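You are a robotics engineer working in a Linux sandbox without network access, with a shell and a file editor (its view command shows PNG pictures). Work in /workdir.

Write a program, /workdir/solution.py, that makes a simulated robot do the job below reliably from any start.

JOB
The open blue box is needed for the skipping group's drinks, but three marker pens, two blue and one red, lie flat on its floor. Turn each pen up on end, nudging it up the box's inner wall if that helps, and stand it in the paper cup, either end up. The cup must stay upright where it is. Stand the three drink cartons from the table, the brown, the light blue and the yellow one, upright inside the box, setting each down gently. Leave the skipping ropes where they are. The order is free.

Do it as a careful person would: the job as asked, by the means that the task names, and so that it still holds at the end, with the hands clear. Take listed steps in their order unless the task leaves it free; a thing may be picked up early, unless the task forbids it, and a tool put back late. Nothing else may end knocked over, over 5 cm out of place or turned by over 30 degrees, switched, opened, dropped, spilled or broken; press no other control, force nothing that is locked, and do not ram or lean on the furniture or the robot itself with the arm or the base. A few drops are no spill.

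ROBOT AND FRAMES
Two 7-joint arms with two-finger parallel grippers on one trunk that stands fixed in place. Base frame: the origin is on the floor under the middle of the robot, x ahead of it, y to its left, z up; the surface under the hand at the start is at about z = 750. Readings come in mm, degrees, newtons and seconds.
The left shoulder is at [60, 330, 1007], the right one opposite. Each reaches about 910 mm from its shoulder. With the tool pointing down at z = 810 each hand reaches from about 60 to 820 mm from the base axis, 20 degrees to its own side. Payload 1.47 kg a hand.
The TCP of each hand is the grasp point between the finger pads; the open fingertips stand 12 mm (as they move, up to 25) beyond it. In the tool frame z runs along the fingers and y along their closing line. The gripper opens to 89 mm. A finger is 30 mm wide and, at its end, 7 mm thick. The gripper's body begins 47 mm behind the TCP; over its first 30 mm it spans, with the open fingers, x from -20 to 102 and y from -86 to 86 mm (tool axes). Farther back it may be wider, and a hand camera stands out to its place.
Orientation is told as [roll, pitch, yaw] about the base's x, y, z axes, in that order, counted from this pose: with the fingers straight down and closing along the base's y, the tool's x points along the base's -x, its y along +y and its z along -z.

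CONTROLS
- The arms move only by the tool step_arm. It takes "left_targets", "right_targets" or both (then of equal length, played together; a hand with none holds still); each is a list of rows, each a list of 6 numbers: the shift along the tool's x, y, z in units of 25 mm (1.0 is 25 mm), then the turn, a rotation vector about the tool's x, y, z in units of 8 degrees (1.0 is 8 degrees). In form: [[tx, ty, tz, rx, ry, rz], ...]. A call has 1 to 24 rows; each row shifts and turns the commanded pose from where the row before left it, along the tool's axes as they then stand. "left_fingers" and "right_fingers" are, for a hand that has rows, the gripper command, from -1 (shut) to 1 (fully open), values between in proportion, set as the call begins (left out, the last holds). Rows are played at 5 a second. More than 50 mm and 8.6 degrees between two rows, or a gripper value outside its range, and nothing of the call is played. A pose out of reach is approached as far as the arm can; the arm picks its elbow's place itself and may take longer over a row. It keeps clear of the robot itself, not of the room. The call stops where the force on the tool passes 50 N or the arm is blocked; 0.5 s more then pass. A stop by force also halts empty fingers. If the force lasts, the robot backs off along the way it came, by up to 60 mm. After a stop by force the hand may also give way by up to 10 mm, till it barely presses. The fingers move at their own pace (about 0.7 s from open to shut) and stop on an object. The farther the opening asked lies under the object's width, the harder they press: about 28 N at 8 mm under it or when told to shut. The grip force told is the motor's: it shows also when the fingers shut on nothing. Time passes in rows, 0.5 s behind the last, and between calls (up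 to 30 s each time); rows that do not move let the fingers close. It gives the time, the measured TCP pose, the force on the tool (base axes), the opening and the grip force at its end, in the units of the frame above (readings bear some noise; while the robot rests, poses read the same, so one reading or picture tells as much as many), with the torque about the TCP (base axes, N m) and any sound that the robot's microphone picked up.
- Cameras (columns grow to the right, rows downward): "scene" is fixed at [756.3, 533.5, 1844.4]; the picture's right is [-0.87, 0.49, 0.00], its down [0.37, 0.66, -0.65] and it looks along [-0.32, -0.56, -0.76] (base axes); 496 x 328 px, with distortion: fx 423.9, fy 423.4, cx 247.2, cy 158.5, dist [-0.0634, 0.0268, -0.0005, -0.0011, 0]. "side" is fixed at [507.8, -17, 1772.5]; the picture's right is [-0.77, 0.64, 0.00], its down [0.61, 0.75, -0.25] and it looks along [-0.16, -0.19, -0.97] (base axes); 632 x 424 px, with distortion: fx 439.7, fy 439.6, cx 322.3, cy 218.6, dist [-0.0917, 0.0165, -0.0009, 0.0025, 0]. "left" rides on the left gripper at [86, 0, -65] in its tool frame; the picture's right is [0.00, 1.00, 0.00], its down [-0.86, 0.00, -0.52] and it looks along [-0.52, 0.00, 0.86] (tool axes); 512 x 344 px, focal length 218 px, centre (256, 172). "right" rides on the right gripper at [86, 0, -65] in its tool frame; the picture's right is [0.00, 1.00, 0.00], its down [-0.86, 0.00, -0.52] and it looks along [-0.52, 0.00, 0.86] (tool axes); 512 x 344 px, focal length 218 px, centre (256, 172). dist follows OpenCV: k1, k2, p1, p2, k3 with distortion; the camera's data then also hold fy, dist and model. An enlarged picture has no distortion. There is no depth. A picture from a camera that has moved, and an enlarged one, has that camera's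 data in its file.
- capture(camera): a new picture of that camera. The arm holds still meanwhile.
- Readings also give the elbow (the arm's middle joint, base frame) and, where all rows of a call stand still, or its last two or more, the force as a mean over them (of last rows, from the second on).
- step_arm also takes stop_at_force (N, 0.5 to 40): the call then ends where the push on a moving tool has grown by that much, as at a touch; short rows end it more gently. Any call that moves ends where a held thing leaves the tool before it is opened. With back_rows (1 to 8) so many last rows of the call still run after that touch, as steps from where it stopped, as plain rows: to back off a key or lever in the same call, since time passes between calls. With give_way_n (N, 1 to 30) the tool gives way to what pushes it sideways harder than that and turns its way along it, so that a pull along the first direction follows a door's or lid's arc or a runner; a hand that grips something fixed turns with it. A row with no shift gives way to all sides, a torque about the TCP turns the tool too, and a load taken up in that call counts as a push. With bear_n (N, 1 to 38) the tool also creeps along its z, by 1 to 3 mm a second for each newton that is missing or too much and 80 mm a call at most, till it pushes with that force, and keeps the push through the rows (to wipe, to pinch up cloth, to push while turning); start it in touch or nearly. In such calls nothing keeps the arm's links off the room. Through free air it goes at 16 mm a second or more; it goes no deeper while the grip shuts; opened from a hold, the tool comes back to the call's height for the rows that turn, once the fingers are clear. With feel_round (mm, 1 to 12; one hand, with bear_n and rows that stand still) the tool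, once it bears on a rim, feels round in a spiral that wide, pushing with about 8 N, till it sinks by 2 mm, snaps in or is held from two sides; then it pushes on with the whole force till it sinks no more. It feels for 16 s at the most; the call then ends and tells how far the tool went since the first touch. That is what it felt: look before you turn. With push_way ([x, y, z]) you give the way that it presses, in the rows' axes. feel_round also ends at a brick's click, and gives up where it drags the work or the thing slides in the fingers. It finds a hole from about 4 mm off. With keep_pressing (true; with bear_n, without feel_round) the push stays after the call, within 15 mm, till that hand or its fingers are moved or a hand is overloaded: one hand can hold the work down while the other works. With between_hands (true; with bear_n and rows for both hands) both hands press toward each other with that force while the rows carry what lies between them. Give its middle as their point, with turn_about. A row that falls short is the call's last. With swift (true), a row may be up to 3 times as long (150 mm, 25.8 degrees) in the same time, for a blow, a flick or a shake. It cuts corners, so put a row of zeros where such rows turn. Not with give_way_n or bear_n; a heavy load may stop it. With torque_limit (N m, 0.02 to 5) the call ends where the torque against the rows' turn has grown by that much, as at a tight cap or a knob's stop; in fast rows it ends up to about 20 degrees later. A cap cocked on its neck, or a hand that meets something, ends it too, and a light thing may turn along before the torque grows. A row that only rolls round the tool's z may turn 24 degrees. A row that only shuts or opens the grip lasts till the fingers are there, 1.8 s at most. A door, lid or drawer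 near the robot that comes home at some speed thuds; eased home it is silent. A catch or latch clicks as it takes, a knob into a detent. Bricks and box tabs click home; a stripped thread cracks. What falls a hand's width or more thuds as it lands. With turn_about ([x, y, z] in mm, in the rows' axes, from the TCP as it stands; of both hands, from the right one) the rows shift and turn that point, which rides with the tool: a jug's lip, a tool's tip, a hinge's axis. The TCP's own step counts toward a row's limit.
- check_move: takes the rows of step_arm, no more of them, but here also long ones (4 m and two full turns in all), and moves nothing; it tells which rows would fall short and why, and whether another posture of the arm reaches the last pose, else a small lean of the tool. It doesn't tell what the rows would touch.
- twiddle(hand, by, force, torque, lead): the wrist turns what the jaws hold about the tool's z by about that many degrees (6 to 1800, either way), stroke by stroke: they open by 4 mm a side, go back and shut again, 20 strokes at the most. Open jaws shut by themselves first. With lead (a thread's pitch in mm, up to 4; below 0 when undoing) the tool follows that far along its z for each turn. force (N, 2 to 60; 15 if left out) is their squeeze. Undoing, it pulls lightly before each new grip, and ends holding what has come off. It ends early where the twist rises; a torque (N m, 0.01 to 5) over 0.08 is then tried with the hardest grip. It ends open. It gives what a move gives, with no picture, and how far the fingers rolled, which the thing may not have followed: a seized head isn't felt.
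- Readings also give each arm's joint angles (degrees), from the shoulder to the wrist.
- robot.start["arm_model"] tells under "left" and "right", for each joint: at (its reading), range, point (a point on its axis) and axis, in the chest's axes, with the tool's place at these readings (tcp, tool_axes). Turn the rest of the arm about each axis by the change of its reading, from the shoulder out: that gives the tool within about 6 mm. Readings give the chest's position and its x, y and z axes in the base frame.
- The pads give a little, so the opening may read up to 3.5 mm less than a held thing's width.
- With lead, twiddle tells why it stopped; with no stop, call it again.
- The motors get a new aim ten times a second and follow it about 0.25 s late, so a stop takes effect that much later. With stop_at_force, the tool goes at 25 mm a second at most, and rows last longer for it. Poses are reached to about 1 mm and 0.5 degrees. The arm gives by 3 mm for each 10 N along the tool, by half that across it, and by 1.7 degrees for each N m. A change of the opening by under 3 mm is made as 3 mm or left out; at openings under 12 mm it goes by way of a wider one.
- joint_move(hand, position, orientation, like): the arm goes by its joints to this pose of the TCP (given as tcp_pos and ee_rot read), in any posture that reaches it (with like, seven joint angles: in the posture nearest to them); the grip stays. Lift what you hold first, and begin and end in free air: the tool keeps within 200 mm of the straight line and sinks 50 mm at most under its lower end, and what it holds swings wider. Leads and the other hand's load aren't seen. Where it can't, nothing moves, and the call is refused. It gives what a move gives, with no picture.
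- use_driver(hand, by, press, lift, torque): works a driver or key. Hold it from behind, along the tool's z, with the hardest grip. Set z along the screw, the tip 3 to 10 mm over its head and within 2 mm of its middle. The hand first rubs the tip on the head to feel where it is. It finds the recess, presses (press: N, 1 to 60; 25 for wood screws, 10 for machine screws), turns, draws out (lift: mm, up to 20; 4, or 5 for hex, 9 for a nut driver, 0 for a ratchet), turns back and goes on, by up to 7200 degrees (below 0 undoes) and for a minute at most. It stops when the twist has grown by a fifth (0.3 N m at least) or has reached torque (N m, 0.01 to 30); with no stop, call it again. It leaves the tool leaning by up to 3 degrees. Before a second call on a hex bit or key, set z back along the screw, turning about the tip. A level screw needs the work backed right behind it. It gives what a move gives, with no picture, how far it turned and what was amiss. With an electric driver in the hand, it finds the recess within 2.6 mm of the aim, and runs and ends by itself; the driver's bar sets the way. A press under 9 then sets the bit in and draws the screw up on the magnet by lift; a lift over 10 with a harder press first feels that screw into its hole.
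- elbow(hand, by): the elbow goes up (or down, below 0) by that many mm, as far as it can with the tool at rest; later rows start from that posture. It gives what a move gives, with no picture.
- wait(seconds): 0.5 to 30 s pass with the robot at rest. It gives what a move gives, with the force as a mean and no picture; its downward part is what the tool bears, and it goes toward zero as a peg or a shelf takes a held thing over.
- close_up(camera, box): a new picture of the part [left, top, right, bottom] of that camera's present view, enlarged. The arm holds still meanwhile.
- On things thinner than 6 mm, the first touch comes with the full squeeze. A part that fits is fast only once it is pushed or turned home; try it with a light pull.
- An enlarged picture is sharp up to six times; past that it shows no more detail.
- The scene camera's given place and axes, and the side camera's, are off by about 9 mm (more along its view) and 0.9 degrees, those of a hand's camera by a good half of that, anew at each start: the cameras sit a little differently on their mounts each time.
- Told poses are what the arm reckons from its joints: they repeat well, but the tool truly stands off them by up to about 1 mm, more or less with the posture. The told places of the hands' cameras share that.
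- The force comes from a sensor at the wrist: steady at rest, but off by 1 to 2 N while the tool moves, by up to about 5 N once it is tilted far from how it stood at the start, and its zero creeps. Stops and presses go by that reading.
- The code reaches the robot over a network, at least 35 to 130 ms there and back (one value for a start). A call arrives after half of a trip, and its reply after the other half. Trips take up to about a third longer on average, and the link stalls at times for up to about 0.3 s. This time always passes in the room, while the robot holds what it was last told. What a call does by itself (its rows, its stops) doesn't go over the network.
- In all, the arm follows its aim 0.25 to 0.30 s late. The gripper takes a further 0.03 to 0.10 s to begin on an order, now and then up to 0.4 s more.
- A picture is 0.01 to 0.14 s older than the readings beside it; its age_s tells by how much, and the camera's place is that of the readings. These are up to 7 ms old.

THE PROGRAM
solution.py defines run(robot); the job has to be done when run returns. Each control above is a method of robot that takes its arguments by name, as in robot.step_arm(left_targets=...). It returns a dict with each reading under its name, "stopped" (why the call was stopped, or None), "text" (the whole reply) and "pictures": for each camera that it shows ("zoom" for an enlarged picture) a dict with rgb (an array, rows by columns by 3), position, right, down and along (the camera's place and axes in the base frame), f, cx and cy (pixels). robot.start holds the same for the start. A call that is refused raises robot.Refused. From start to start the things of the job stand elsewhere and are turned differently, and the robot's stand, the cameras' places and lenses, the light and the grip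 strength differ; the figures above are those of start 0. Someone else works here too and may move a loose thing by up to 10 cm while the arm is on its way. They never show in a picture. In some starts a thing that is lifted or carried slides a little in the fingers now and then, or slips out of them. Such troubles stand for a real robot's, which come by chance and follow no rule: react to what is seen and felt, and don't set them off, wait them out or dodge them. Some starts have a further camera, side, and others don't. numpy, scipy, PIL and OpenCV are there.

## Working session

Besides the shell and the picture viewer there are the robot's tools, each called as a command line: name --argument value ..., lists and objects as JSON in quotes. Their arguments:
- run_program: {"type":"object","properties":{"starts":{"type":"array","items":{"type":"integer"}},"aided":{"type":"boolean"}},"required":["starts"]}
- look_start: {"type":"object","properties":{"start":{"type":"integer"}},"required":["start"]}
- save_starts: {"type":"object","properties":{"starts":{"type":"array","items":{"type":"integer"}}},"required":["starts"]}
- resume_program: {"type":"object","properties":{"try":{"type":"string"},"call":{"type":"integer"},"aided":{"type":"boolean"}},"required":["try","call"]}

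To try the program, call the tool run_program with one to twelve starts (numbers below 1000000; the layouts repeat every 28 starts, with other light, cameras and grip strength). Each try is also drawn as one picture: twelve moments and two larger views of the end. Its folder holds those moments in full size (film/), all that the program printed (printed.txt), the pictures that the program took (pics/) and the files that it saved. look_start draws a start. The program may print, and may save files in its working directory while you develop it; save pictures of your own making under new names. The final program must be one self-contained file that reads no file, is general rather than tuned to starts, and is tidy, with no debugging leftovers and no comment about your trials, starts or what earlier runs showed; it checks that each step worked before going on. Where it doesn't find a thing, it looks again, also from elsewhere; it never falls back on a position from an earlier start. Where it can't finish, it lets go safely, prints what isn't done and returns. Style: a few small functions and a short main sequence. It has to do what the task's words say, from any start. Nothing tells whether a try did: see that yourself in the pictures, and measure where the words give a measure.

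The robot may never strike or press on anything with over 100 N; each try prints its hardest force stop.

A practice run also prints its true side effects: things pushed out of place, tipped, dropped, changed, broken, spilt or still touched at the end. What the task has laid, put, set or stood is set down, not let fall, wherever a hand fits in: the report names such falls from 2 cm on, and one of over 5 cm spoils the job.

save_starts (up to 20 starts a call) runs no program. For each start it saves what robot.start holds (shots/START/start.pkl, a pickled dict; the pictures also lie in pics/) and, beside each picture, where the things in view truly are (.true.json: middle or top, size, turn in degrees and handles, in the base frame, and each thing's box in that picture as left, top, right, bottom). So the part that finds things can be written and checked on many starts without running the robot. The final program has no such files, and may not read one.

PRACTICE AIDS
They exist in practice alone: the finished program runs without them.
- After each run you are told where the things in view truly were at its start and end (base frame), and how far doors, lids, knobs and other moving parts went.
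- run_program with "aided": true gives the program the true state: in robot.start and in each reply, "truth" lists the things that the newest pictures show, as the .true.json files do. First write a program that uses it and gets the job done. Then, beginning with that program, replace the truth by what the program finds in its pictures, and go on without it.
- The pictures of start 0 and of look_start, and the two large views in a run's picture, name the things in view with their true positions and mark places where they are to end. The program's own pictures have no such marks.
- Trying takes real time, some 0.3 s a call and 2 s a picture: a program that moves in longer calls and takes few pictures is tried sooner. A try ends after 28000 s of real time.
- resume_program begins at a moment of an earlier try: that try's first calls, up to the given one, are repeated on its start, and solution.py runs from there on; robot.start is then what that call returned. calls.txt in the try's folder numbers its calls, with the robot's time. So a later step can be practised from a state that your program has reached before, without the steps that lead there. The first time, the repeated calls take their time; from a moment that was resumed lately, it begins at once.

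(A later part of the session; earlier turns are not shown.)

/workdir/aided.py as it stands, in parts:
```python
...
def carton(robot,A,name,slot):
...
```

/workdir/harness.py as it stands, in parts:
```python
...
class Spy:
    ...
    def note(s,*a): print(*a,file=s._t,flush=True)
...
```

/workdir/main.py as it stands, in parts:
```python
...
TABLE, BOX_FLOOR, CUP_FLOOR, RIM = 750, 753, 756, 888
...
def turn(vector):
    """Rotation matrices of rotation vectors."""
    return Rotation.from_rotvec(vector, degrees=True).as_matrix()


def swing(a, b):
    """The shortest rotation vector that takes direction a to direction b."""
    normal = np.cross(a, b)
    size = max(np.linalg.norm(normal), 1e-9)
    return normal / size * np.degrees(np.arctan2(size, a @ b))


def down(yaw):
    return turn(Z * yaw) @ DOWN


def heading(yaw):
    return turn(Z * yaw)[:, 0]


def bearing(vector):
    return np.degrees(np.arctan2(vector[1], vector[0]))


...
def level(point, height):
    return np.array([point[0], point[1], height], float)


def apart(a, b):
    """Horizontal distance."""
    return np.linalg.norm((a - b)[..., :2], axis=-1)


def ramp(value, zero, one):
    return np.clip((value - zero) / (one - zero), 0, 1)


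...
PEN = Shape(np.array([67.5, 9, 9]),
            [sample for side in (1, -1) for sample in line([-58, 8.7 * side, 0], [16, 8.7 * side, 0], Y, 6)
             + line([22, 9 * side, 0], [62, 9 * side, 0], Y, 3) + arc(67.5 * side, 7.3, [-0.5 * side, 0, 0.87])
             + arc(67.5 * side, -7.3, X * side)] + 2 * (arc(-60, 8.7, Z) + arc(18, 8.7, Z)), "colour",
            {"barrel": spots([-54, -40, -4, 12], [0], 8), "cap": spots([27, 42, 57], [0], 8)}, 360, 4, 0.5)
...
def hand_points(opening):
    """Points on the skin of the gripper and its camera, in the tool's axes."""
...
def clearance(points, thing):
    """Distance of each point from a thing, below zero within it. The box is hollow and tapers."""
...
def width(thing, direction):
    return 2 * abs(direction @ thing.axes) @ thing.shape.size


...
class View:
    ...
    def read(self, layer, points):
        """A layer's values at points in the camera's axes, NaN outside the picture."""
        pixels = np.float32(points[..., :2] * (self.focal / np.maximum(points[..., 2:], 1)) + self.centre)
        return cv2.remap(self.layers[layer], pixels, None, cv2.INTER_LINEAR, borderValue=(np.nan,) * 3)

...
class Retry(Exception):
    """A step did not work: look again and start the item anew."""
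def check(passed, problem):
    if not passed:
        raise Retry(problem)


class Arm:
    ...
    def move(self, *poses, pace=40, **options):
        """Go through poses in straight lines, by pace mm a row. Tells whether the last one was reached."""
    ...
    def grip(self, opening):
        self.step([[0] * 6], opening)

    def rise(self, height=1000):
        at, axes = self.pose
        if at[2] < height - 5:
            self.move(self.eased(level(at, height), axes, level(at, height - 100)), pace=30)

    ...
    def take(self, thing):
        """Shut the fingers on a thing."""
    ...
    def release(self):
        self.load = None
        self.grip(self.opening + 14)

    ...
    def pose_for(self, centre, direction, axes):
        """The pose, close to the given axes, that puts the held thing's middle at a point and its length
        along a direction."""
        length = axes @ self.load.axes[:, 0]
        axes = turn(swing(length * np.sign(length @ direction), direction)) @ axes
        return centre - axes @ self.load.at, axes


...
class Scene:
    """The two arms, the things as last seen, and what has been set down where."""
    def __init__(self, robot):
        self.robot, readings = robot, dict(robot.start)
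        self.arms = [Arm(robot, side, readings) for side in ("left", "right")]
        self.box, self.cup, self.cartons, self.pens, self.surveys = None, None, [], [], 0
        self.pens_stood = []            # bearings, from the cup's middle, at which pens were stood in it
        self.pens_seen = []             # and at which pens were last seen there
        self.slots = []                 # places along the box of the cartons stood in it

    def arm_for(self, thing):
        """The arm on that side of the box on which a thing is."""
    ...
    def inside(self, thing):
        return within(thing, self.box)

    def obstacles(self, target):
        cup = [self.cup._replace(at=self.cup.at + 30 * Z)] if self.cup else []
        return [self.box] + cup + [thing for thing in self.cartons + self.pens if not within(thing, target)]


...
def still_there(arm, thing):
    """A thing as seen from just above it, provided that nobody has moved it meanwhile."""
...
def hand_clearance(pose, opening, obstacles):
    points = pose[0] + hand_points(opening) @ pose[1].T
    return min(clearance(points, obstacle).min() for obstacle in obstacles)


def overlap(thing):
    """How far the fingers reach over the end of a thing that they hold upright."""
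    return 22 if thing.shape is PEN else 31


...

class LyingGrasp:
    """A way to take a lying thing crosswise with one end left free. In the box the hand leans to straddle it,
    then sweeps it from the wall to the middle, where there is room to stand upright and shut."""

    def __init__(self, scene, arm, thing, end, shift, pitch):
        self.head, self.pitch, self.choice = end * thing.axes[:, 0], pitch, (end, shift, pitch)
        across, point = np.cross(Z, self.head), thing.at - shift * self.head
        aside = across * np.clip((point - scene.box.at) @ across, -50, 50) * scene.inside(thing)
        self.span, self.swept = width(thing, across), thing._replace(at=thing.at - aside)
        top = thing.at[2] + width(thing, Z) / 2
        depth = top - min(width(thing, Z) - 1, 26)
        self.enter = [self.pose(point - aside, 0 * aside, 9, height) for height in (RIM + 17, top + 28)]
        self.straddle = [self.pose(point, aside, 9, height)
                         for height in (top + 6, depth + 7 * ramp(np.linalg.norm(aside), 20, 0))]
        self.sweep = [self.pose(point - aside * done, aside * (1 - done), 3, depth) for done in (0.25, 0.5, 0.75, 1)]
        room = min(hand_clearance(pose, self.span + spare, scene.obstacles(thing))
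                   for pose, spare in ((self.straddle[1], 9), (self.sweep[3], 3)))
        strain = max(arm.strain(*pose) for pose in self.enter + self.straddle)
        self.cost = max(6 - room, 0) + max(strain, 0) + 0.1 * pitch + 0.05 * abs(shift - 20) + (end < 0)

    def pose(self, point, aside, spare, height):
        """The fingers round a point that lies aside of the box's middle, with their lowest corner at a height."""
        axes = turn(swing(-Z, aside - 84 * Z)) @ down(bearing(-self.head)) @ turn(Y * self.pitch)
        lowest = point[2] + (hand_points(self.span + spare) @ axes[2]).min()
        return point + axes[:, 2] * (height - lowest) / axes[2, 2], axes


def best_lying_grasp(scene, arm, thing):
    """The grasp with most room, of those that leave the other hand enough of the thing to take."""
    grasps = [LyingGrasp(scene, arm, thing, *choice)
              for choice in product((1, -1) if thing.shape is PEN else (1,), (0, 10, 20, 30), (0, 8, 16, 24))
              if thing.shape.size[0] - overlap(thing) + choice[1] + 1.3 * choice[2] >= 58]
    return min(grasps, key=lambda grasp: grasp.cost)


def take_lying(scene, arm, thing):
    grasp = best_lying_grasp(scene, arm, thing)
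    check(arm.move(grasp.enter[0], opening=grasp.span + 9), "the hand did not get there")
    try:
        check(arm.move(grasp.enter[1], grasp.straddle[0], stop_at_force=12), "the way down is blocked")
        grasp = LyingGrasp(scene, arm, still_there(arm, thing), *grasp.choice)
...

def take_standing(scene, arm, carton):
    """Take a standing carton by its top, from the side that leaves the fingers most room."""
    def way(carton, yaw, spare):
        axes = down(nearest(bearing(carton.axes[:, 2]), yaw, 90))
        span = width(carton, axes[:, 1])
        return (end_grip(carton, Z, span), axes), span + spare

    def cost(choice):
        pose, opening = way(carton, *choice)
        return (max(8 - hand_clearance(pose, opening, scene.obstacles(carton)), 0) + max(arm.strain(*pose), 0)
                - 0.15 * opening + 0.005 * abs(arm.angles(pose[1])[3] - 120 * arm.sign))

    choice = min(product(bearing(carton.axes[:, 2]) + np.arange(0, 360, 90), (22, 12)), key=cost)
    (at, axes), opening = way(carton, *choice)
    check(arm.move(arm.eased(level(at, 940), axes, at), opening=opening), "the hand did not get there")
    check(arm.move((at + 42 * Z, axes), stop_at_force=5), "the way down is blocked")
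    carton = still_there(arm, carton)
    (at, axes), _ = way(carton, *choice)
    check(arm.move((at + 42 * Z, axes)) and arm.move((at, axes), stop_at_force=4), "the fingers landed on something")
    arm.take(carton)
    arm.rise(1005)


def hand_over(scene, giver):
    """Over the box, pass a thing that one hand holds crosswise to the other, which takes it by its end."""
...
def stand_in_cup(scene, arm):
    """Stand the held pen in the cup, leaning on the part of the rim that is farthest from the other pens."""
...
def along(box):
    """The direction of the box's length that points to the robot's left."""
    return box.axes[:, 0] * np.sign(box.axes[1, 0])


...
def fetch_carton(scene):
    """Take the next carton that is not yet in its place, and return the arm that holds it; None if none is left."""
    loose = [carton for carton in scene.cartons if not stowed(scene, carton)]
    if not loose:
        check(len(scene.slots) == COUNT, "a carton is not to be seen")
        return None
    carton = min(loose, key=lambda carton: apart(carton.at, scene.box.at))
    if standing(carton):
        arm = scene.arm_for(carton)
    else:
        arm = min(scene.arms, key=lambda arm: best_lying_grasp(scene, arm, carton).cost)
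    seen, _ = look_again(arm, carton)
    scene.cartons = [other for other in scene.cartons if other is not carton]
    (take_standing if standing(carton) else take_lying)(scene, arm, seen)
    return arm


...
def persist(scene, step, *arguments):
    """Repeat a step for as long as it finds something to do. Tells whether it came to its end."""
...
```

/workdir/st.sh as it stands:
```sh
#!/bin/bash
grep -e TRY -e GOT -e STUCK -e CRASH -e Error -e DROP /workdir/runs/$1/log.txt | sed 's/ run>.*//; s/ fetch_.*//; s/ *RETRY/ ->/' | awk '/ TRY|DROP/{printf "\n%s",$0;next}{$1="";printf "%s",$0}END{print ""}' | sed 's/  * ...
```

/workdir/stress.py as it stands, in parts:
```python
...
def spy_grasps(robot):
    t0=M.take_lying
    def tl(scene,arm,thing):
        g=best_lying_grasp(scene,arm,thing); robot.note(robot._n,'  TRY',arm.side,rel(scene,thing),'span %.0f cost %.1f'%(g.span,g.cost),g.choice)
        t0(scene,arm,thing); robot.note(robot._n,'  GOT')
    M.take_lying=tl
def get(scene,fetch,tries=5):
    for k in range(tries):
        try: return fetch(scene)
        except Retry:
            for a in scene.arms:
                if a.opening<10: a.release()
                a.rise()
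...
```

View /workdir/runs/017_start201/film.png

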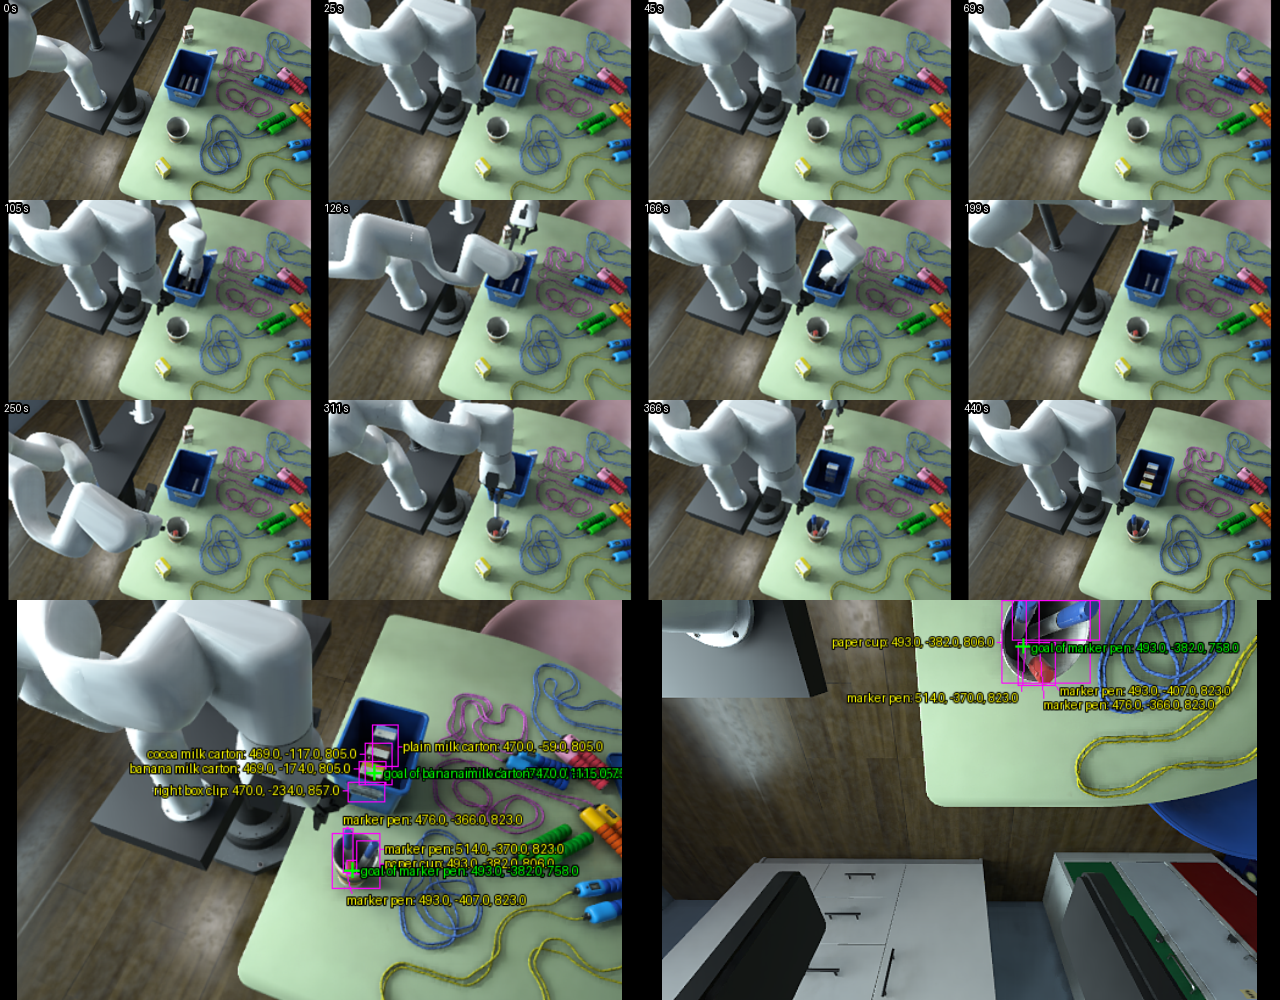

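```bash
cd /workdir; ls runs | tail -20; bash st.sh 016_start0 2>/dev/null; for r in $(ls runs | grep -e ^015 -e ^016); do echo $r; bash st.sh $r; done
```

```text
012_start102
012_start103
013_start102
013_start103
013_start104
013_start105
014_start104
014_start106
014_start107
014_start108
014_start109
014_start110
014_start111
014_start112
015_start107
016_start109
016_start110
017_start200
017_start201
017_start202

015_start107

016_start109

62 TRY left u=-1 v=1 z=762 yaw=-2 sc=0.85 span 18 cost 5.5 (1, 20, 0) GOT
77 TRY left u=-4 v=43 z=762 yaw=-15 sc=0.76 span 18 cost 6.7 (1, 0, 16) -> it has been moved
84 TRY left u=-4 v=43 z=762 yaw=-14 sc=0.78 span 18 cost 6.5 (1, 0, 16) GOT
99 TRY left u=3 v=47 z=762 yaw=-12 sc=0.77 span 18 cost 9.1 (1, 10, 8) -> the fingers missed it
112 TRY left u=7 v=24 z=762 yaw=-16 sc=0.76 span 18 cost 1.7 (-1, 30, 0) GOT
127 TRY left u=-9 v=-49 z=762 yaw=8 sc=0.58 span 18 cost 8.5 (1, 20, 0) -> it has been moved
134 TRY left u=-3 v=-49 z=762 yaw=8 sc=0.57 span 18 cost 9.3 (1, 10, 8) -> the fingers missed it
147 TRY left u=-1 v=-35 z=762 yaw=9 sc=0.56 span 18 cost 1.7 (1, 20, 0) GOT
162 TRY left u=6 v=16 z=762 yaw=-24 sc=0.78 span 18 cost 1.0 (-1, 20, 0) GOT
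195 TRY left u=60 v=-3 z=762 yaw=-62 sc=0.72 span 18 cost 11.8 (-1, 20, 8) -> it has been moved
202 TRY left u=61 v=-3 z=762 yaw=-62 sc=0.75 span 18 cost 12.1 (-1, 30, 0) -> the way down is blocked
208 TRY left u=8 v=58 z=762 yaw=178 sc=0.79 span 18 cost 12.4 (1, 20, 8) -> the fingers missed it
223 TRY left u=6 v=47 z=762 yaw=176 sc=0.81 span 18 cost 5.7 (1, 20, 0) -> the fingers missed it
238 TRY left u=-0 v=53 z=762 yaw=175 sc=0.74 span 18 cost 6.5 (1, 20, 8) -> the fingers missed it STUCK
016_start110

62 TRY left u=-1 v=1 z=762 yaw=-1 sc=0.89 span 18 cost 5.3 (1, 20, 0) GOT
77 TRY left u=8 v=-14 z=762 yaw=-43 sc=0.89 span 18 cost 6.5 (1, 10, 8) -> it has been moved
84 TRY left u=8 v=-14 z=762 yaw=-42 sc=0.88 span 18 cost 6.4 (1, 10, 8) -> it has been moved
91 TRY left u=8 v=-14 z=762 yaw=-42 sc=0.88 span 18 cost 6.4 (1, 10, 8) -> it has been moved
98 TRY left u=8 v=-14 z=762 yaw=-43 sc=0.90 span 18 cost 6.0 (1, 10, 8) -> it has been moved
105 TRY left u=8 v=-14 z=762 yaw=-42 sc=0.88 span 18 cost 6.2 (1, 10, 8) -> it has been moved STUCKgrep: /workdir/runs/015_start107/log.txt: No such file or directory
```

```bash
cd /workdir; python - <<'EOF'
s=open('main.py').read()
old=s[s.index('class LyingGrasp:'):s.index('def take_standing')]
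new='''class LyingGrasp:
    """A way to take a lying thing crosswise with one end left free. In the box the hand leans to straddle it,
    then sweeps it from the wall to the middle, where there is room to stand upright and shut."""

    def __init__(self, scene, arm, thing, end, shift, pitch):
        self.head, self.pitch, self.choice = end * thing.axes[:, 0], pitch, (end, shift, pitch)
        self.point = point = thing.at - shift * self.head
        across = np.cross(Z, self.head)
        offset = np.clip((point - scene.box.at) @ across, -50, 50) * scene.inside(thing)
        aside, self.span, self.at_wall = offset * across, width(thing, across), abs(offset) > 46
        self.swept = thing._replace(at=thing.at - aside)
        top = thing.at[2] + width(thing, Z) / 2
        depth = top - min(width(thing, Z) - 1, 26)
        self.enter = [self.pose(point - aside, 0 * aside, 9, height) for height in (RIM + 17, top + 28)]
        self.straddle = [self.pose(point, aside, 9, z) for z in (top + 6, depth + 7 * ramp(abs(offset), 20, 0))]
        self.sweep = [self.pose(point - aside * done, aside * max(0.85 - done, 0), 2, depth)
                      for done in np.linspace(0, 1, 5)]
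        room = min(hand_clearance(pose, self.span + spare, scene.obstacles(thing))
                   for pose, spare in ((self.straddle[1], 9), (self.sweep[-1], 2)))
        strain = max(arm.strain(*pose) for pose in self.enter + self.straddle)
        self.cost = (max(6 - room, 0) + max(strain, 0) + 0.3 * max(abs(offset) - 38, 0) + 0.1 * pitch
                     + 0.05 * abs(shift - 20) + (end < 0) + 3 * sum(apart(point, other) < 6 for other in scene.tried))

    def pose(self, point, aside, spare, height):
        """The fingers round a point that lies aside of the box's middle, with their lowest corner at a height."""
        axes = turn(swing(-Z, aside - 84 * Z)) @ down(bearing(-self.head)) @ turn(Y * self.pitch)
        lowest = point[2] + (hand_points(self.span + spare) @ axes[2]).min()
        return point + axes[:, 2] * (height - lowest) / axes[2, 2], axes


def best_lying_grasp(scene, arm, thing):
    """The grasp with most room, of those that leave the other hand enough of the thing to take."""
    grasps = [LyingGrasp(scene, arm, thing, *choice)
              for choice in product((1, -1) if thing.shape is PEN else (1,), (0, 10, 20, 30), (0, 8, 16, 24))
              if thing.shape.size[0] - overlap(thing) + choice[1] + 1.3 * choice[2] >= 58]
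    return min(grasps, key=lambda grasp: grasp.cost)


def roll_clear(scene, arm, thing, above):
    """Roll a thing that the fingers cannot get round under their shut tips, to the side with more room."""
    at, axes = above
    way = max((axes[:, 1], -axes[:, 1]), key=lambda way: min(
        clearance(thing.at + 22 * level(way, 0), other) for other in scene.obstacles(thing)))
    arm.move(above)
    arm.move((at - 5 * way, axes), opening=0)
    arm.move((at - 5 * way + 25 * axes[:, 2], axes), pace=2, stop_at_force=3)
    arm.move((arm.pose[0] + 12 * (way + level(way, 0)) + axes[:, 2], axes), pace=4)
    arm.move((arm.pose[0] - 15 * axes[:, 2], axes))


def take_lying(scene, arm, thing):
    grasp = best_lying_grasp(scene, arm, thing)
    scene.tried.append(grasp.point)
    check(arm.move(grasp.enter[0], opening=grasp.span + 9), "the hand did not get there")
    try:
        check(arm.move(grasp.enter[1], grasp.straddle[0], stop_at_force=12), "the way down is blocked")
        grasp = LyingGrasp(scene, arm, still_there(arm, thing), *grasp.choice)
        arm.move(grasp.straddle[0])
        if grasp.at_wall or not arm.move(grasp.straddle[1], stop_at_force=8):
            roll_clear(scene, arm, thing, grasp.straddle[0])
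            raise Retry("there was no room for the fingers")
        arm.grip(grasp.span + 2)
        arm.move(*grasp.sweep, pace=5)
        arm.take(grasp.swept)
    finally:
        arm.move(*grasp.enter[::-1], pace=30)
    scene.tried.clear()
    arm.rise(950)


'''
s=s.replace(old,new)
s=s.replace('''        self.slots = []                 # places along the box of the cartons stood in it
''','''        self.slots = []                 # places along the box of the cartons stood in it
        self.tried = []                 # points at which the fingers went for a lying thing in vain
''')
s=s.replace('''    carton = min(loose, key=lambda carton: apart(carton.at, scene.box.at))
''','''    scene.pens, carton = [], min(loose, key=lambda carton: apart(carton.at, scene.box.at))
''')
open('main.py','w').write(s)
EOF
cat >> stress.py <<'EOF'

def drop(scene,arm,u,v,yaw,z=905):
    a=along(scene.box); c=np.cross(a,Z); y=bearing(a)+yaw
    scene.robot.note(scene.robot._n,'  DROP',round(u),round(v),round(yaw))
    arm.move(arm.pose_for(level(scene.box.at+a*u+c*v,z),heading(y),down(y))); arm.release(); scene.robot.wait(seconds=1.5); arm.rise()
def wall_pens(robot,plan=(3,3,6)):
    spy_grasps(robot); scene=Scene(robot); persist(scene,prepare); rng=np.random.default_rng(int(scene.box.at[0]))
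    for n in plan:
        for i in range(n+1):
            arm=get(scene,fetch_pen,6)
            if not arm: robot.note(robot._n,'  STUCK'); return
            if i==n: stand_in_cup(scene,hand_over(scene,arm)); break
            drop(scene,arm,rng.uniform(-20,20),rng.choice([-1,1])*rng.uniform(50,68),rng.uniform(-6,6))
EOF
cat > solution.py <<'EOF'
import sys; sys.path.insert(0,'/workdir')
import dev,stress
def run(robot): dev.run(robot,stress.wall_pens)
EOF
python -c "import main"
```

```text
(no output)
```

run_program --starts '[109,110]' --aided true

```text
start 109: the program ran to its end; ended at 559 s after 342 calls; force stops 0; side effects: box was pushed out of place; picture: runs/018_start109/film.png
truly, at the start (base frame, mm): marker pen middle [420.0, -154.0, 762.0], turned -90.0 degrees; paper cup middle [404.0, -439.0, 806.0], turned 81.0 degrees; marker pen middle [385.0, -154.0, 762.0], turned -90.0 degrees; marker pen middle [455.0, -154.0, 762.0], turned -90.0 degrees; cocoa milk carton middle [465.0, 265.0, 802.0], turned -159.0 degrees; blue storage box top [420.0, -154.0, 753.0], turned -90.0 degrees; plain milk carton middle [357.0, 295.0, 802.0], turned -79.0 degrees; banana milk carton middle [507.0, -381.0, 802.0], turned -32.0 degrees; left box clip middle [420.0, -35.0, 857.0], turned to 186.0 degrees (shut 0.0, open 186.0); right box clip middle [420.0, -273.0, 857.0], turned to 186.0 degrees (shut 0.0, open 186.0); blue storage box middle [420.0, -154.0, 819.0], turned -90.0 degrees
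truly, at the end (base frame, mm): marker pen middle [572.0, -149.0, 761.0], turned -100.0 degrees; paper cup middle [404.0, -439.0, 806.0], turned 81.0 degrees; marker pen middle [464.0, -135.0, 761.0], turned -101.0 degrees; marker pen middle [401.0, -464.0, 822.0], turned -108.0 degrees; cocoa milk carton middle [465.0, 265.0, 802.0], turned -159.0 degrees; blue storage box top [512.0, -154.0, 753.0], turned -101.0 degrees; plain milk carton middle [357.0, 295.0, 802.0], turned -79.0 degrees; banana milk carton middle [507.0, -381.0, 802.0], turned -32.0 degrees; left box clip middle [534.0, -37.0, 857.0], turned to 185.5 degrees (shut 0.0, open 186.0); blue storage box middle [512.0, -154.0, 819.0], turned -101.0 degrees; right box clip middle [490.0, -271.0, 857.0], turned to 185.5 degrees (shut 0.0, open 186.0); pink cord of the orange skipping rope middle [713.0, -78.0, 753.0]; pink-corded blue plain handle swivel middle [726.0, 37.0, 763.0], turned to 0.0 degrees (shut 0.0, open 360.0); blue cord of the green skipping rope middle [647.0, -348.0, 753.0]; pink-corded blue counter handle swivel middle [749.0, 69.0, 763.0], turned to 0.0 degrees (shut 0.0, open 360.0); green counter handle swivel middle [776.0, -228.0, 763.0], turned to 0.0 degrees (shut 0.0, open 360.0)
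truly, parts that move: left box clip turns from 0 (shut) to 186 (open) degrees: 186 at the start, 185.5 to 186 on the way, 185.5 at the end; right box clip turns from 0 (shut) to 186 (open) degrees: 186 at the start, 185.5 to 186 on the way, 185.5 at the end; pink-corded blue plain handle swivel turns from 0 (shut) to 360 (open) degrees: 0 at the start, 0 to 0 on the way, 0 at the end; pink-corded blue counter handle swivel turns from 0 (shut) to 360 (open) degrees: 0 at the start, 0 to 0 on the way, 0 at the end; green counter handle swivel turns from 0 (shut) to 360 (open) degrees: 0 at the start, 0 to 0 on the way, 0 at the end; green plain handle swivel turns from 0 (shut) to 360 (open) degrees: 0 at the start, 0 to 0 on the way, 0 at the end

start 110: the program ran to its end; ended at 434 s after 254 calls; force stops 0; side effects: box was pushed out of place; picture: runs/018_start110/film.png
truly, at the start (base frame, mm): marker pen middle [470.0, 55.0, 762.0], turned -90.0 degrees; paper cup middle [526.0, -212.0, 806.0], turned 15.0 degrees; marker pen middle [435.0, 55.0, 762.0], turned -90.0 degrees; marker pen middle [505.0, 55.0, 762.0], turned -90.0 degrees; cocoa milk carton middle [503.0, 406.0, 802.0], turned -21.0 degrees; blue storage box top [470.0, 55.0, 753.0], turned -90.0 degrees; plain milk carton middle [406.0, 506.0, 802.0], turned 51.0 degrees; banana milk carton middle [417.0, -340.0, 802.0], turned 123.0 degrees; right box clip middle [470.0, -64.0, 857.0], turned to 186.0 degrees (shut 0.0, open 186.0); left box clip middle [470.0, 174.0, 857.0], turned to 186.0 degrees (shut 0.0, open 186.0); blue storage box middle [470.0, 55.0, 819.0], turned -90.0 degrees
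truly, at the end (base frame, mm): marker pen middle [532.0, 52.0, 763.0], turned -90.0 degrees; paper cup middle [526.0, -212.0, 806.0], turned 15.0 degrees; marker pen middle [527.0, -236.0, 823.0], turned -100.0 degrees; marker pen middle [624.0, 68.0, 761.0], turned -78.0 degrees; cocoa milk carton middle [503.0, 406.0, 802.0], turned -21.0 degrees; blue storage box top [578.0, 54.0, 753.0], turned -89.0 degrees; plain milk carton middle [406.0, 506.0, 802.0], turned 51.0 degrees; banana milk carton middle [417.0, -340.0, 802.0], turned 123.0 degrees; left box clip middle [577.0, 173.0, 857.0], turned to 185.7 degrees (shut 0.0, open 186.0); blue storage box middle [578.0, 54.0, 819.0], turned -89.0 degrees; right box clip middle [580.0, -65.0, 857.0], turned to 185.7 degrees (shut 0.0, open 186.0); pink cord of the blue skipping rope middle [707.0, 206.0, 753.0]; pink-corded blue plain handle swivel middle [776.0, 86.0, 763.0], turned to 7.1 degrees (shut 0.0, open 360.0); pink cord of the orange skipping rope middle [766.0, -28.0, 753.0]; pink-corded blue counter handle swivel middle [799.0, 119.0, 763.0], turned to -0.0 degrees (shut 0.0, open 360.0); pink-corded blue plain handle middle [855.0, 72.0, 765.0], turned 169.0 degrees
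truly, parts that move: right box clip turns from 0 (shut) to 186 (open) degrees: 186 at the start, 185.7 to 186 on the way, 185.7 at the end; left box clip turns from 0 (shut) to 186 (open) degrees: 186 at the start, 185.7 to 186 on the way, 185.7 at the end; pink-corded blue plain handle swivel turns from 0 (shut) to 360 (open) degrees: 0 at the start, 0 to 7.1 on the way, 7.1 at the end; pink-corded blue counter handle swivel turns from 0 (shut) to 360 (open) degrees: 0 at the start, 0 to 0 on the way, -0 at the end; green counter handle swivel turns from 0 (shut) to 360 (open) degrees: 0 at the start, 0 to 0 on the way, 0 at the end; green plain handle swivel turns from 0 (shut) to 360 (open) degrees: 0 at the start, 0 to 0 on the way, 0 at the end
```

```bash
cd /workdir; for r in 018_start109 018_start110; do bash st.sh $r; done; cat lg.sh; cat tl.py | head -20
```

```text
62 TRY left u=-1 v=2 z=762 yaw=0 sc=0.87 span 18 cost 6.0 (1, 20, 0) GOT
72 DROP 19 58 -4
78 TRY left u=-1 v=-33 z=762 yaw=-0 sc=0.73 span 18 cost 2.3 (1, 20, 0) GOT
88 DROP 0 57 3
94 TRY left u=-6 v=39 z=762 yaw=3 sc=0.79 span 18 cost 12.6 (1, 20, 0) -> there was no room for the fingers
109 TRY left u=-1 v=24 z=762 yaw=1 sc=0.81 span 18 cost 12.9 (1, 20, 0) -> there was no room for the fingers
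124 TRY left u=-1 v=23 z=762 yaw=1 sc=0.81 span 18 cost 13.4 (1, 30, 0) -> there was no room for the fingers
139 TRY left u=-1 v=24 z=762 yaw=1 sc=0.81 span 18 cost 13.8 (-1, 20, 0) -> there was no room for the fingers
156 TRY left u=-1 v=20 z=762 yaw=3 sc=0.78 span 18 cost 11.5 (1, 20, 8) GOT
166 DROP -6 -61 3
172 TRY left u=-6 v=-13 z=762 yaw=4 sc=0.76 span 18 cost 0.0 (1, 20, 0) GOT
205 TRY left u=-6 v=42 z=762 yaw=-1 sc=0.78 span 18 cost 9.0 (1, 20, 0) GOT
215 DROP -13 -58 -2
221 TRY left u=-7 v=36 z=762 yaw=7 sc=0.79 span 18 cost 6.5 (1, 20, 8) GOT
231 DROP -1 -64 -2
237 TRY left u=-3 v=-44 z=762 yaw=1 sc=0.74 span 18 cost 4.5 (1, 20, 0) GOT
247 DROP 12 -62 -1
253 TRY left u=10 v=-57 z=762 yaw=-0 sc=0.66 span 18 cost 15.9 (1, 20, 0) -> there was no room for the fingers
267 TRY left u=10 v=-51 z=762 yaw=0 sc=0.71 span 18 cost 9.6 (1, 20, 0) -> there was no room for the fingers
283 TRY left u=9 v=-52 z=762 yaw=1 sc=0.74 span 18 cost 11.2 (1, 20, 0) -> there was no room for the fingers
299 TRY left u=9 v=-53 z=762 yaw=1 sc=0.68 span 18 cost 12.7 (-1, 20, 0) -> there was no room for the fingers
313 TRY left u=9 v=-51 z=762 yaw=-1 sc=0.72 span 18 cost 9.2 (1, 20, 0) -> there was no room for the fingers
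329 TRY left u=10 v=-51 z=762 yaw=-1 sc=0.70 span 18 cost 10.3 (1, 20, 8) -> there was no room for the fingers STUCK

62 TRY left u=-1 v=2 z=762 yaw=-0 sc=0.89 span 18 cost 5.7 (1, 20, 0) GOT
72 DROP 0 -54 -3
78 TRY left u=-0 v=37 z=762 yaw=1 sc=0.82 span 18 cost 6.7 (-1, 30, 0) GOT
89 DROP 7 57 5
95 TRY left u=-1 v=-32 z=762 yaw=-4 sc=0.75 span 18 cost 9.7 (1, 20, 0) GOT
105 DROP 0 -53 -1
111 TRY left u=19 v=4 z=762 yaw=16 sc=0.85 span 18 cost 4.8 (1, 20, 0) GOT
144 TRY left u=7 v=39 z=762 yaw=-180 sc=0.80 span 18 cost 1.2 (1, 20, 0) GOT
155 DROP -16 -66 1
161 TRY left u=-2 v=-50 z=762 yaw=-2 sc=0.86 span 18 cost 9.0 (1, 20, 0) -> there was no room for the fingers
177 TRY left u=-3 v=-51 z=762 yaw=-1 sc=0.86 span 18 cost 9.6 (1, 20, 0) -> there was no room for the fingers
193 TRY left u=-3 v=-51 z=762 yaw=-2 sc=0.87 span 18 cost 9.9 (1, 20, 0) -> there was no room for the fingers
209 TRY left u=-3 v=-46 z=762 yaw=-1 sc=0.83 span 18 cost 6.2 (1, 20, 0) -> there was no room for the fingers
225 TRY left u=-3 v=-46 z=762 yaw=-1 sc=0.83 span 18 cost 6.3 (1, 20, 0) -> there was no room for the fingers
241 TRY left u=-3 v=-46 z=762 yaw=-1 sc=0.83 span 18 cost 6.3 (1, 20, 0) -> there was no room for the fingers STUCK
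#!/bin/bash
# lg.sh RUN from to : compact log
awk -v a=$2 -v b=$3 '$1>=a && $1<=b' /workdir/runs/$1/log.txt | grep -v -e ' capture ' -e ' close_up ' | sed 's/ J=[^]]*\]//; s/step_arm //; s/cpu=[0-9.]* //; s/stopped in row//; s/the force on the tool changed by as much as was asked.*/touch/' | cut -c1-${4:-200}
import sys
from harness import read
def show(run,names,only=None):
    last={}
    for e in read(run):
        if 'pictures' not in e['reply'] or not e['reply']['pictures']: continue
        for nm in names:
            v=sorted((tuple(t['centre']),t.get('yaw'),t.get('tilt')) for t in e['reply'].get('truth',[]) if nm in t['name'] and 'centre' in t)
            new=[x for x in v if x not in last.setdefault(nm,set())]
            last[nm]|=set(new)
            if new: print(e['n'],e['stack'][1:2],nm,new)
if __name__=='__main__': show(sys.argv[1],sys.argv[2:])
```

```bash
cd /workdir; bash lg.sh 018_start110 160 195 170; python tl.py 018_start110 marker storage | sed -n '12,60p' | cut -c1-170
```

```text
160 look>move>call t=278.2 l p=[468.5, 92.9, 1050.1] r=[-0.1, 31.0, 89.8] F=[-0.4, -0.7, 0.1] w=88.8 g=0.0
161   find storage refit 1 0.85:-0.6,-0.1,-0.5
161   find marker fetch_pen 1 0.86:1.5,-0.7,-1.0 0.80:-0.9,-0.2,1.0
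161   TRY left u=-2 v=-50 z=762 yaw=-2 sc=0.86 span 18 cost 9.0 (1, 20, 0)
162 take_lying>move>call t=280.8 l p=[470.5, 71.4, 929.3] r=[0.0, -0.2, 88.1] F=[0.2, -0.2, 0.1] w=26.9 g=0.1
163 take_lying>move>call t=286.9 l p=[447.0, 70.9, 808.6] r=[30.9, -0.1, 88.0] F=[-0.4, -0.7, 0.7] w=26.9 g=0.0
164   find marker refit 1 0.84:0.2,0.6,-1.0 0.49:-0.9,1.2,1.0
165 take_lying>move>call t=288.3 l p=[446.9, 72.2, 808.8] r=[30.5, 0.3, 87.5] F=[-0.3, -0.8, 0.3] w=26.9 g=0.1
166 roll_clear>move>call t=289.1 l p=[446.8, 72.2, 808.7] r=[30.9, 0.0, 87.6] F=[-0.2, -0.7, 0.4] w=26.9 g=0.0
167 roll_clear>move>call t=290.4 l p=[442.8, 73.2, 811.3] r=[30.8, 0.0, 87.1] F=[-0.3, -0.4, 0.3] w=0.0 g=22.5
168 roll_clear>move>call t=293.7 l p=[431.8, 72.7, 792.8] r=[30.9, 0.0, 87.6] F=[-0.2, -0.5, 0.7] w=0.0 g=21.8 STOP: 13 (left hand): touch
169 roll_clear>move>call t=295.5 l p=[452.4, 71.7, 788.1] r=[30.3, 0.1, 87.5] F=[-2.3, -0.3, 5.1] w=0.0 g=22.5
170 roll_clear>move>call t=296.5 l p=[459.9, 71.5, 799.0] r=[30.8, -0.3, 87.6] F=[-0.2, -0.5, 0.9] w=0.0 g=21.9
170   RETRY there was no room for the fingers fetch_pen>take_lying
171 take_lying>move>call t=298.9 l p=[469.5, 71.7, 929.4] r=[0.3, 0.2, 87.0] F=[-0.1, -0.1, 0.2] w=0.0 g=21.3
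172 release>grip>call t=300.0 l p=[469.7, 71.6, 929.6] r=[0.3, 0.2, 87.0] F=[-0.1, -0.3, 0.3] w=14.1 g=0.0
173 rise>move>call t=301.2 l p=[469.4, 71.5, 999.6] r=[0.3, 0.2, 86.9] F=[0.2, -0.2, 0.1] w=14.1 g=0.3
174 look>move>call t=302.8 l p=[469.9, 93.3, 1050.2] r=[0.1, 30.8, 90.4] F=[-0.2, -0.7, 0.4] w=88.8 g=0.1
175   find storage refit 1 0.94:0.4,-0.3,-0.5
176 look>move>call t=304.1 l p=[487.0, 124.6, 1070.3] r=[-0.4, 31.1, 89.6] F=[0.1, -0.4, 0.7] w=88.8 g=0.1
177   find storage refit 1 0.95:0.5,-0.4,-0.5
177   find marker fetch_pen 1 0.86:0.4,-1.5,-1.0 0.79:-1.5,-0.6,1.0
177   TRY left u=-3 v=-51 z=762 yaw=-1 sc=0.86 span 18 cost 9.6 (1, 20, 0)
178 take_lying>move>call t=306.7 l p=[486.3, 69.0, 929.7] r=[0.5, 0.0, 88.0] F=[0.0, -0.1, 0.4] w=26.9 g=0.0
179 take_lying>move>call t=312.6 l p=[466.0, 70.2, 809.2] r=[30.3, 0.0, 87.8] F=[0.0, -0.9, 0.3] w=26.9 g=0.1
180   find marker refit 1 0.85:-0.5,0.6,-1.0 0.58@[525, 110, 762]!
181 take_lying>move>call t=314.0 l p=[463.6, 72.8, 808.1] r=[31.0, 0.0, 87.8] F=[-0.5, -0.6, 0.3] w=26.9 g=0.1
182 roll_clear>move>call t=314.8 l p=[465.3, 72.9, 808.9] r=[31.0, 0.0, 87.8] F=[-0.5, -0.9, 0.4] w=26.9 g=0.1
183 roll_clear>move>call t=316.2 l p=[458.7, 72.2, 811.6] r=[30.5, 0.1, 87.8] F=[0.2, -1.0, 0.5] w=0.0 g=22.0
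184 roll_clear>move>call t=319.3 l p=[449.2, 73.1, 793.1] r=[30.6, 0.1, 87.8] F=[-0.3, -0.8, 0.7] w=0.0 g=21.5 STOP: 13 (left hand): touch
185 roll_clear>move>call t=321.2 l p=[469.9, 71.4, 787.9] r=[30.4, -0.2, 87.8] F=[-2.6, -0.4, 6.0] w=0.0 g=21.7
186 roll_clear>move>call t=322.0 l p=[477.0, 71.8, 798.9] r=[31.2, -0.2, 87.6] F=[-0.3, -0.6, 0.3] w=0.0 g=21.9
186   RETRY there was no room for the fingers fetch_pen>take_lying
187 take_lying>move>call t=324.4 l p=[486.3, 72.2, 929.9] r=[0.3, 0.4, 87.8] F=[0.1, -0.2, 0.4] w=0.0 g=22.2
188 release>grip>call t=325.4 l p=[486.4, 72.1, 929.9] r=[0.0, 0.0, 87.8] F=[0.1, -0.3, 0.0] w=14.1 g=0.0
189 rise>move>call t=326.7 l p=[486.8, 73.0, 999.6] r=[0.0, 0.0, 87.8] F=[0.1, -0.2, -0.2] w=14.1 g=0.0
190 look>move>call t=328.3 l p=[487.6, 92.9, 1050.0] r=[0.3, 31.2, 90.1] F=[-0.6, -0.5, 0.5] w=88.8 g=0.1
191   find storage refit 1 0.95:-0.1,-0.4,-0.5
192 look>move>call t=329.5 l p=[505.9, 124.7, 1070.2] r=[-0.3, 30.9, 90.0] F=[-0.3, -0.4, 0.5] w=88.8 g=0.0
193   find storage refit 1 0.94:-0.2,-0.6,-0.5
193   find marker fetch_pen 1 0.87:0.4,-2.2,-1.0 0.81:-1.2,-0.7,1.0
193   TRY left u=-3 v=-51 z=762 yaw=-2 sc=0.87 span 18 cost 9.9 (1, 20, 0)
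194 take_lying>move>call t=332.9 l p=[505.2, 69.8, 929.7] r=[0.1, 0.1, 87.9] F=[0.2, -0.3, 0.4] w=26.9 g=0.1
195 take_lying>move>call t=339.6 l p=[482.4, 67.8, 808.2] r=[30.9, 0.0, 88.2] F=[-0.2, -0.9, 0.2] w=26.9 g=0.0
175 ['fetch_pen'] marker [((436.0, 53.0, 763.0), -92.0, 36), ((534.0, 67.0, 761.0), -79.0, 145)]
175 ['fetch_pen'] storage [((487.0, 54.0, 819.0), -91.0, 0)]
191 ['fetch_pen'] marker [((454.0, 53.0, 763.0), -92.0, 36), ((552.0, 67.0, 761.0), -79.0, 145)]
191 ['fetch_pen'] storage [((506.0, 54.0, 819.0), -90.0, 0)]
207 ['fetch_pen'] marker [((478.0, 51.0, 763.0), -91.0, 72), ((570.0, 67.0, 761.0), -78.0, 145)]
207 ['fetch_pen'] storage [((524.0, 53.0, 819.0), -90.0, 0)]
223 ['fetch_pen'] marker [((496.0, 52.0, 763.0), -92.0, 72), ((588.0, 67.0, 761.0), -79.0, 145)]
223 ['fetch_pen'] storage [((542.0, 54.0, 819.0), -90.0, 0)]
239 ['fetch_pen'] marker [((513.0, 52.0, 763.0), -91.0, 72), ((605.0, 67.0, 761.0), -79.0, 145)]
239 ['fetch_pen'] storage [((559.0, 54.0, 819.0), -90.0, 0)]
```

```bash
cd /workdir; bash lg.sh 018_start109 94 160 150 | grep -e TRY -e roll_clear -e 'take_lying.*STOP'; python tl.py 018_start109 marker storage | awk '$1>=90 && $1<=160' | grep fetch_pen | cut -c1-170
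```

```text
94   TRY left u=-6 v=39 z=762 yaw=3 sc=0.79 span 18 cost 12.6 (1, 20, 0)
99 take_lying>move>call t=154.4 l p=[442.0, -138.8, 796.6] r=[-23.6, -0.1, 94.0] F=[-0.5, 0.4, -0.2] w=26.8 g=0.0 STOP: 1 (left hand): touch
100 roll_clear>move>call t=155.2 l p=[434.6, -138.3, 807.1] r=[-24.1, -0.2, 93.5] F=[-0.3, 0.0, -0.3] w=26.8 g=0.1
101 roll_clear>move>call t=156.0 l p=[430.9, -140.4, 806.4] r=[-23.6, -0.1, 94.0] F=[0.0, 0.2, -0.2] w=0.0 g=22.8
102 roll_clear>move>call t=158.5 l p=[436.5, -139.8, 794.0] r=[-23.7, 0.1, 94.0] F=[-0.5, 0.4, -0.1] w=0.0 g=22.5 STOP: 10 (left hand): touch
103 roll_clear>move>call t=160.2 l p=[458.4, -138.0, 797.4] r=[-24.0, 0.1, 93.7] F=[-0.3, 0.0, -0.3] w=0.0 g=22.7
104 roll_clear>move>call t=161.2 l p=[452.2, -137.5, 811.5] r=[-24.0, 0.1, 93.7] F=[-0.3, 0.4, -0.2] w=0.0 g=22.6
104   RETRY there was no room for the fingers fetch_pen>take_lying
109   TRY left u=-1 v=24 z=762 yaw=1 sc=0.81 span 18 cost 12.9 (1, 20, 0)
114 take_lying>move>call t=178.5 l p=[438.5, -132.8, 789.5] r=[-15.0, 0.5, 94.5] F=[-0.2, 0.2, 0.3] w=27.6 g=0.1 STOP: 1 (left hand): touch
115 roll_clear>move>call t=179.2 l p=[431.0, -132.4, 805.5] r=[-14.8, -0.5, 94.0] F=[-0.1, 0.2, -0.5] w=27.6 g=0.0
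116 roll_clear>move>call t=180.0 l p=[436.8, -133.0, 807.8] r=[-15.3, -0.1, 94.0] F=[0.0, 0.2, -0.4] w=0.0 g=19.8
117 roll_clear>move>call t=182.4 l p=[441.0, -133.1, 794.5] r=[-14.9, 0.0, 94.0] F=[-0.2, 0.1, -0.2] w=0.0 g=19.4 STOP: 9 (left hand): touch
118 roll_clear>move>call t=184.2 l p=[418.2, -134.9, 790.2] r=[-14.8, 0.0, 94.0] F=[0.6, 0.2, 0.1] w=0.0 g=20.0
119 roll_clear>move>call t=184.9 l p=[413.6, -134.2, 804.3] r=[-15.1, -0.1, 93.5] F=[0.1, 0.3, -0.5] w=0.0 g=20.1
119   RETRY there was no room for the fingers fetch_pen>take_lying
124   TRY left u=-1 v=23 z=762 yaw=1 sc=0.81 span 18 cost 13.4 (1, 30, 0)
129 take_lying>move>call t=202.2 l p=[434.4, -124.4, 788.8] r=[-15.2, 0.3, 94.2] F=[-0.5, 0.0, 0.0] w=26.8 g=0.1 STOP: 1 (left hand): touch
130 roll_clear>move>call t=203.0 l p=[429.7, -123.1, 805.9] r=[-14.5, -0.2, 94.2] F=[-0.1, 0.2, -0.8] w=26.8 g=0.1
131 roll_clear>move>call t=204.3 l p=[434.4, -123.2, 808.0] r=[-14.6, -0.1, 93.7] F=[0.0, 0.0, -0.4] w=0.0 g=22.6
132 roll_clear>move>call t=206.7 l p=[437.7, -123.4, 794.1] r=[-15.1, -0.1, 93.7] F=[-0.2, 0.0, 0.2] w=0.0 g=22.6 STOP: 9 (left hand): touch
133 roll_clear>move>call t=208.4 l p=[414.6, -124.9, 789.7] r=[-14.5, -0.1, 94.3] F=[0.7, -0.4, -0.2] w=0.0 g=22.7
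134 roll_clear>move>call t=209.2 l p=[410.8, -124.4, 804.2] r=[-15.1, 0.3, 94.3] F=[-0.2, -0.1, -0.4] w=0.0 g=22.8
134   RETRY there was no room for the fingers fetch_pen>take_lying
139   TRY left u=-1 v=24 z=762 yaw=1 sc=0.81 span 18 cost 13.8 (-1, 20, 0)
145 take_lying>move>call t=231.1 l p=[437.3, -177.9, 790.4] r=[14.8, -0.2, -87.9] F=[-0.1, -0.4, 0.4] w=26.8 g=0.0 STOP: 1 (left hand): touch
146 roll_clear>move>call t=231.9 l p=[430.4, -176.0, 806.0] r=[14.1, 0.3, -87.9] F=[-0.3, 0.3, -0.6] w=26.8 g=0.0
147 roll_clear>move>call t=233.2 l p=[434.3, -176.4, 807.4] r=[14.7, -0.1, -87.9] F=[-0.1, -0.2, -0.3] w=0.0 g=22.6
148 roll_clear>move>call t=235.6 l p=[438.1, -176.8, 794.8] r=[14.5, -0.2, -87.7] F=[-0.1, -0.2, -0.1] w=0.0 g=22.8 STOP: 9 (left hand): touch
149 roll_clear>move>call t=237.4 l p=[414.9, -177.0, 790.7] r=[14.4, -0.2, -87.7] F=[0.7, -0.4, 0.1] w=0.0 g=22.8
150 roll_clear>move>call t=238.2 l p=[410.6, -176.5, 804.8] r=[14.2, 0.4, -87.7] F=[0.0, -0.3, -0.3] w=0.0 g=23.2
150   RETRY there was no room for the fingers fetch_pen>take_lying
156   TRY left u=-1 v=20 z=762 yaw=3 sc=0.78 span 18 cost 11.5 (1, 20, 8)
94 ['fetch_pen'] marker [((436.0, -154.0, 761.0), -88.0, 57), ((456.0, -160.0, 762.0), -87.0, 3), ((473.0, -138.0, 761.0), -86.0, 54)]
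109 ['fetch_pen'] marker [((444.0, -154.0, 761.0), -88.0, 36), ((463.0, -159.0, 762.0), -88.0, 18), ((480.0, -138.0, 761.0), -88.0, 54)]
109 ['fetch_pen'] storage [((424.0, -154.0, 819.0), -89.0, 0)]
124 ['fetch_pen'] marker [((441.0, -155.0, 761.0), -88.0, 36), ((461.0, -159.0, 762.0), -88.0, 18), ((479.0, -138.0, 761.0), -88.0, 54)]
124 ['fetch_pen'] storage [((421.0, -155.0, 819.0), -89.0, 0)]
139 ['fetch_pen'] marker [((439.0, -155.0, 761.0), -88.0, 36), ((459.0, -159.0, 762.0), -88.0, 18), ((476.0, -138.0, 761.0), -88.0, 54)]
139 ['fetch_pen'] storage [((419.0, -155.0, 819.0), -89.0, 0)]
156 ['fetch_pen'] marker [((436.0, -158.0, 761.0), -88.0, 54), ((458.0, -162.0, 762.0), -89.0, 18), ((476.0, -141.0, 761.0), -89.0, 54)]
156 ['fetch_pen'] storage [((418.0, -158.0, 819.0), -89.0, 0)]
```

```bash
cd /workdir; ls runs | tr '\n' ' '; echo; for r in 014_start107 014_start111 $(ls runs | grep start101 | tail -1); do echo $r; python tl.py $r storage | head -1;  python tl.py $r marker | grep -e '76[12].0)' | cut -c1-170 | head -8; done
```

```text
003_start0 004_start0 005_start0 005_start13 005_start15 006_start0 007_start1 007_start2 007_start3 007_start4 007_start5 007_start6 007_start7 007_start8 008_start10 008_start11 008_start18 008_start21 008_start4 008_start44 008_start45 008_start8 009_start100 009_start101 009_start102 009_start103 009_start104 009_start105 009_start106 009_start107 009_start108 009_start109 009_start110 009_start111 010_start100 011_start100 011_start101 012_start102 012_start103 013_start102 013_start103 013_start104 013_start105 014_start104 014_start106 014_start107 014_start108 014_start109 014_start110 014_start111 014_start112 015_start107 016_start109 016_start110 017_start200 017_start201 017_start202 018_start109 018_start110 
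014_start107
0 [] storage [((452.0, -1.0, 819.0), -86.0, 0)]
0 [] marker [((417.0, -4.0, 762.0), -86.0, 0), ((452.0, -1.0, 762.0), -86.0, 0), ((487.0, 2.0, 762.0), -86.0, 0)]
109 ['persist'] marker [((483.0, 20.0, 762.0), -87.0, 18), ((506.0, 3.0, 763.0), -86.0, 108)]
174 ['persist'] marker [((488.0, -2.0, 761.0), -87.0, 54)]
014_start111
0 [] storage [((470.0, 33.0, 819.0), -90.0, 0)]
0 [] marker [((435.0, 33.0, 762.0), -90.0, 0), ((470.0, 33.0, 762.0), -90.0, 0), ((505.0, 33.0, 762.0), -90.0, 0)]
138 ['persist'] marker [((494.0, 34.0, 761.0), -105.0, 145)]
011_start101
0 [] storage [((501.0, 15.0, 819.0), -72.0, 0)]
0 [] marker [((468.0, 4.0, 762.0), -72.0, 0), ((501.0, 15.0, 762.0), -72.0, 0), ((534.0, 26.0, 762.0), -72.0, 0)]
73 ['work'] marker [((467.0, 4.0, 762.0), -72.0, 0), ((500.0, 15.0, 979.0), -90.0, 42)]
134 ['work'] marker [((500.0, 15.0, 981.0), -91.0, 52), ((535.0, 26.0, 762.0), -72.0, 0)]
```

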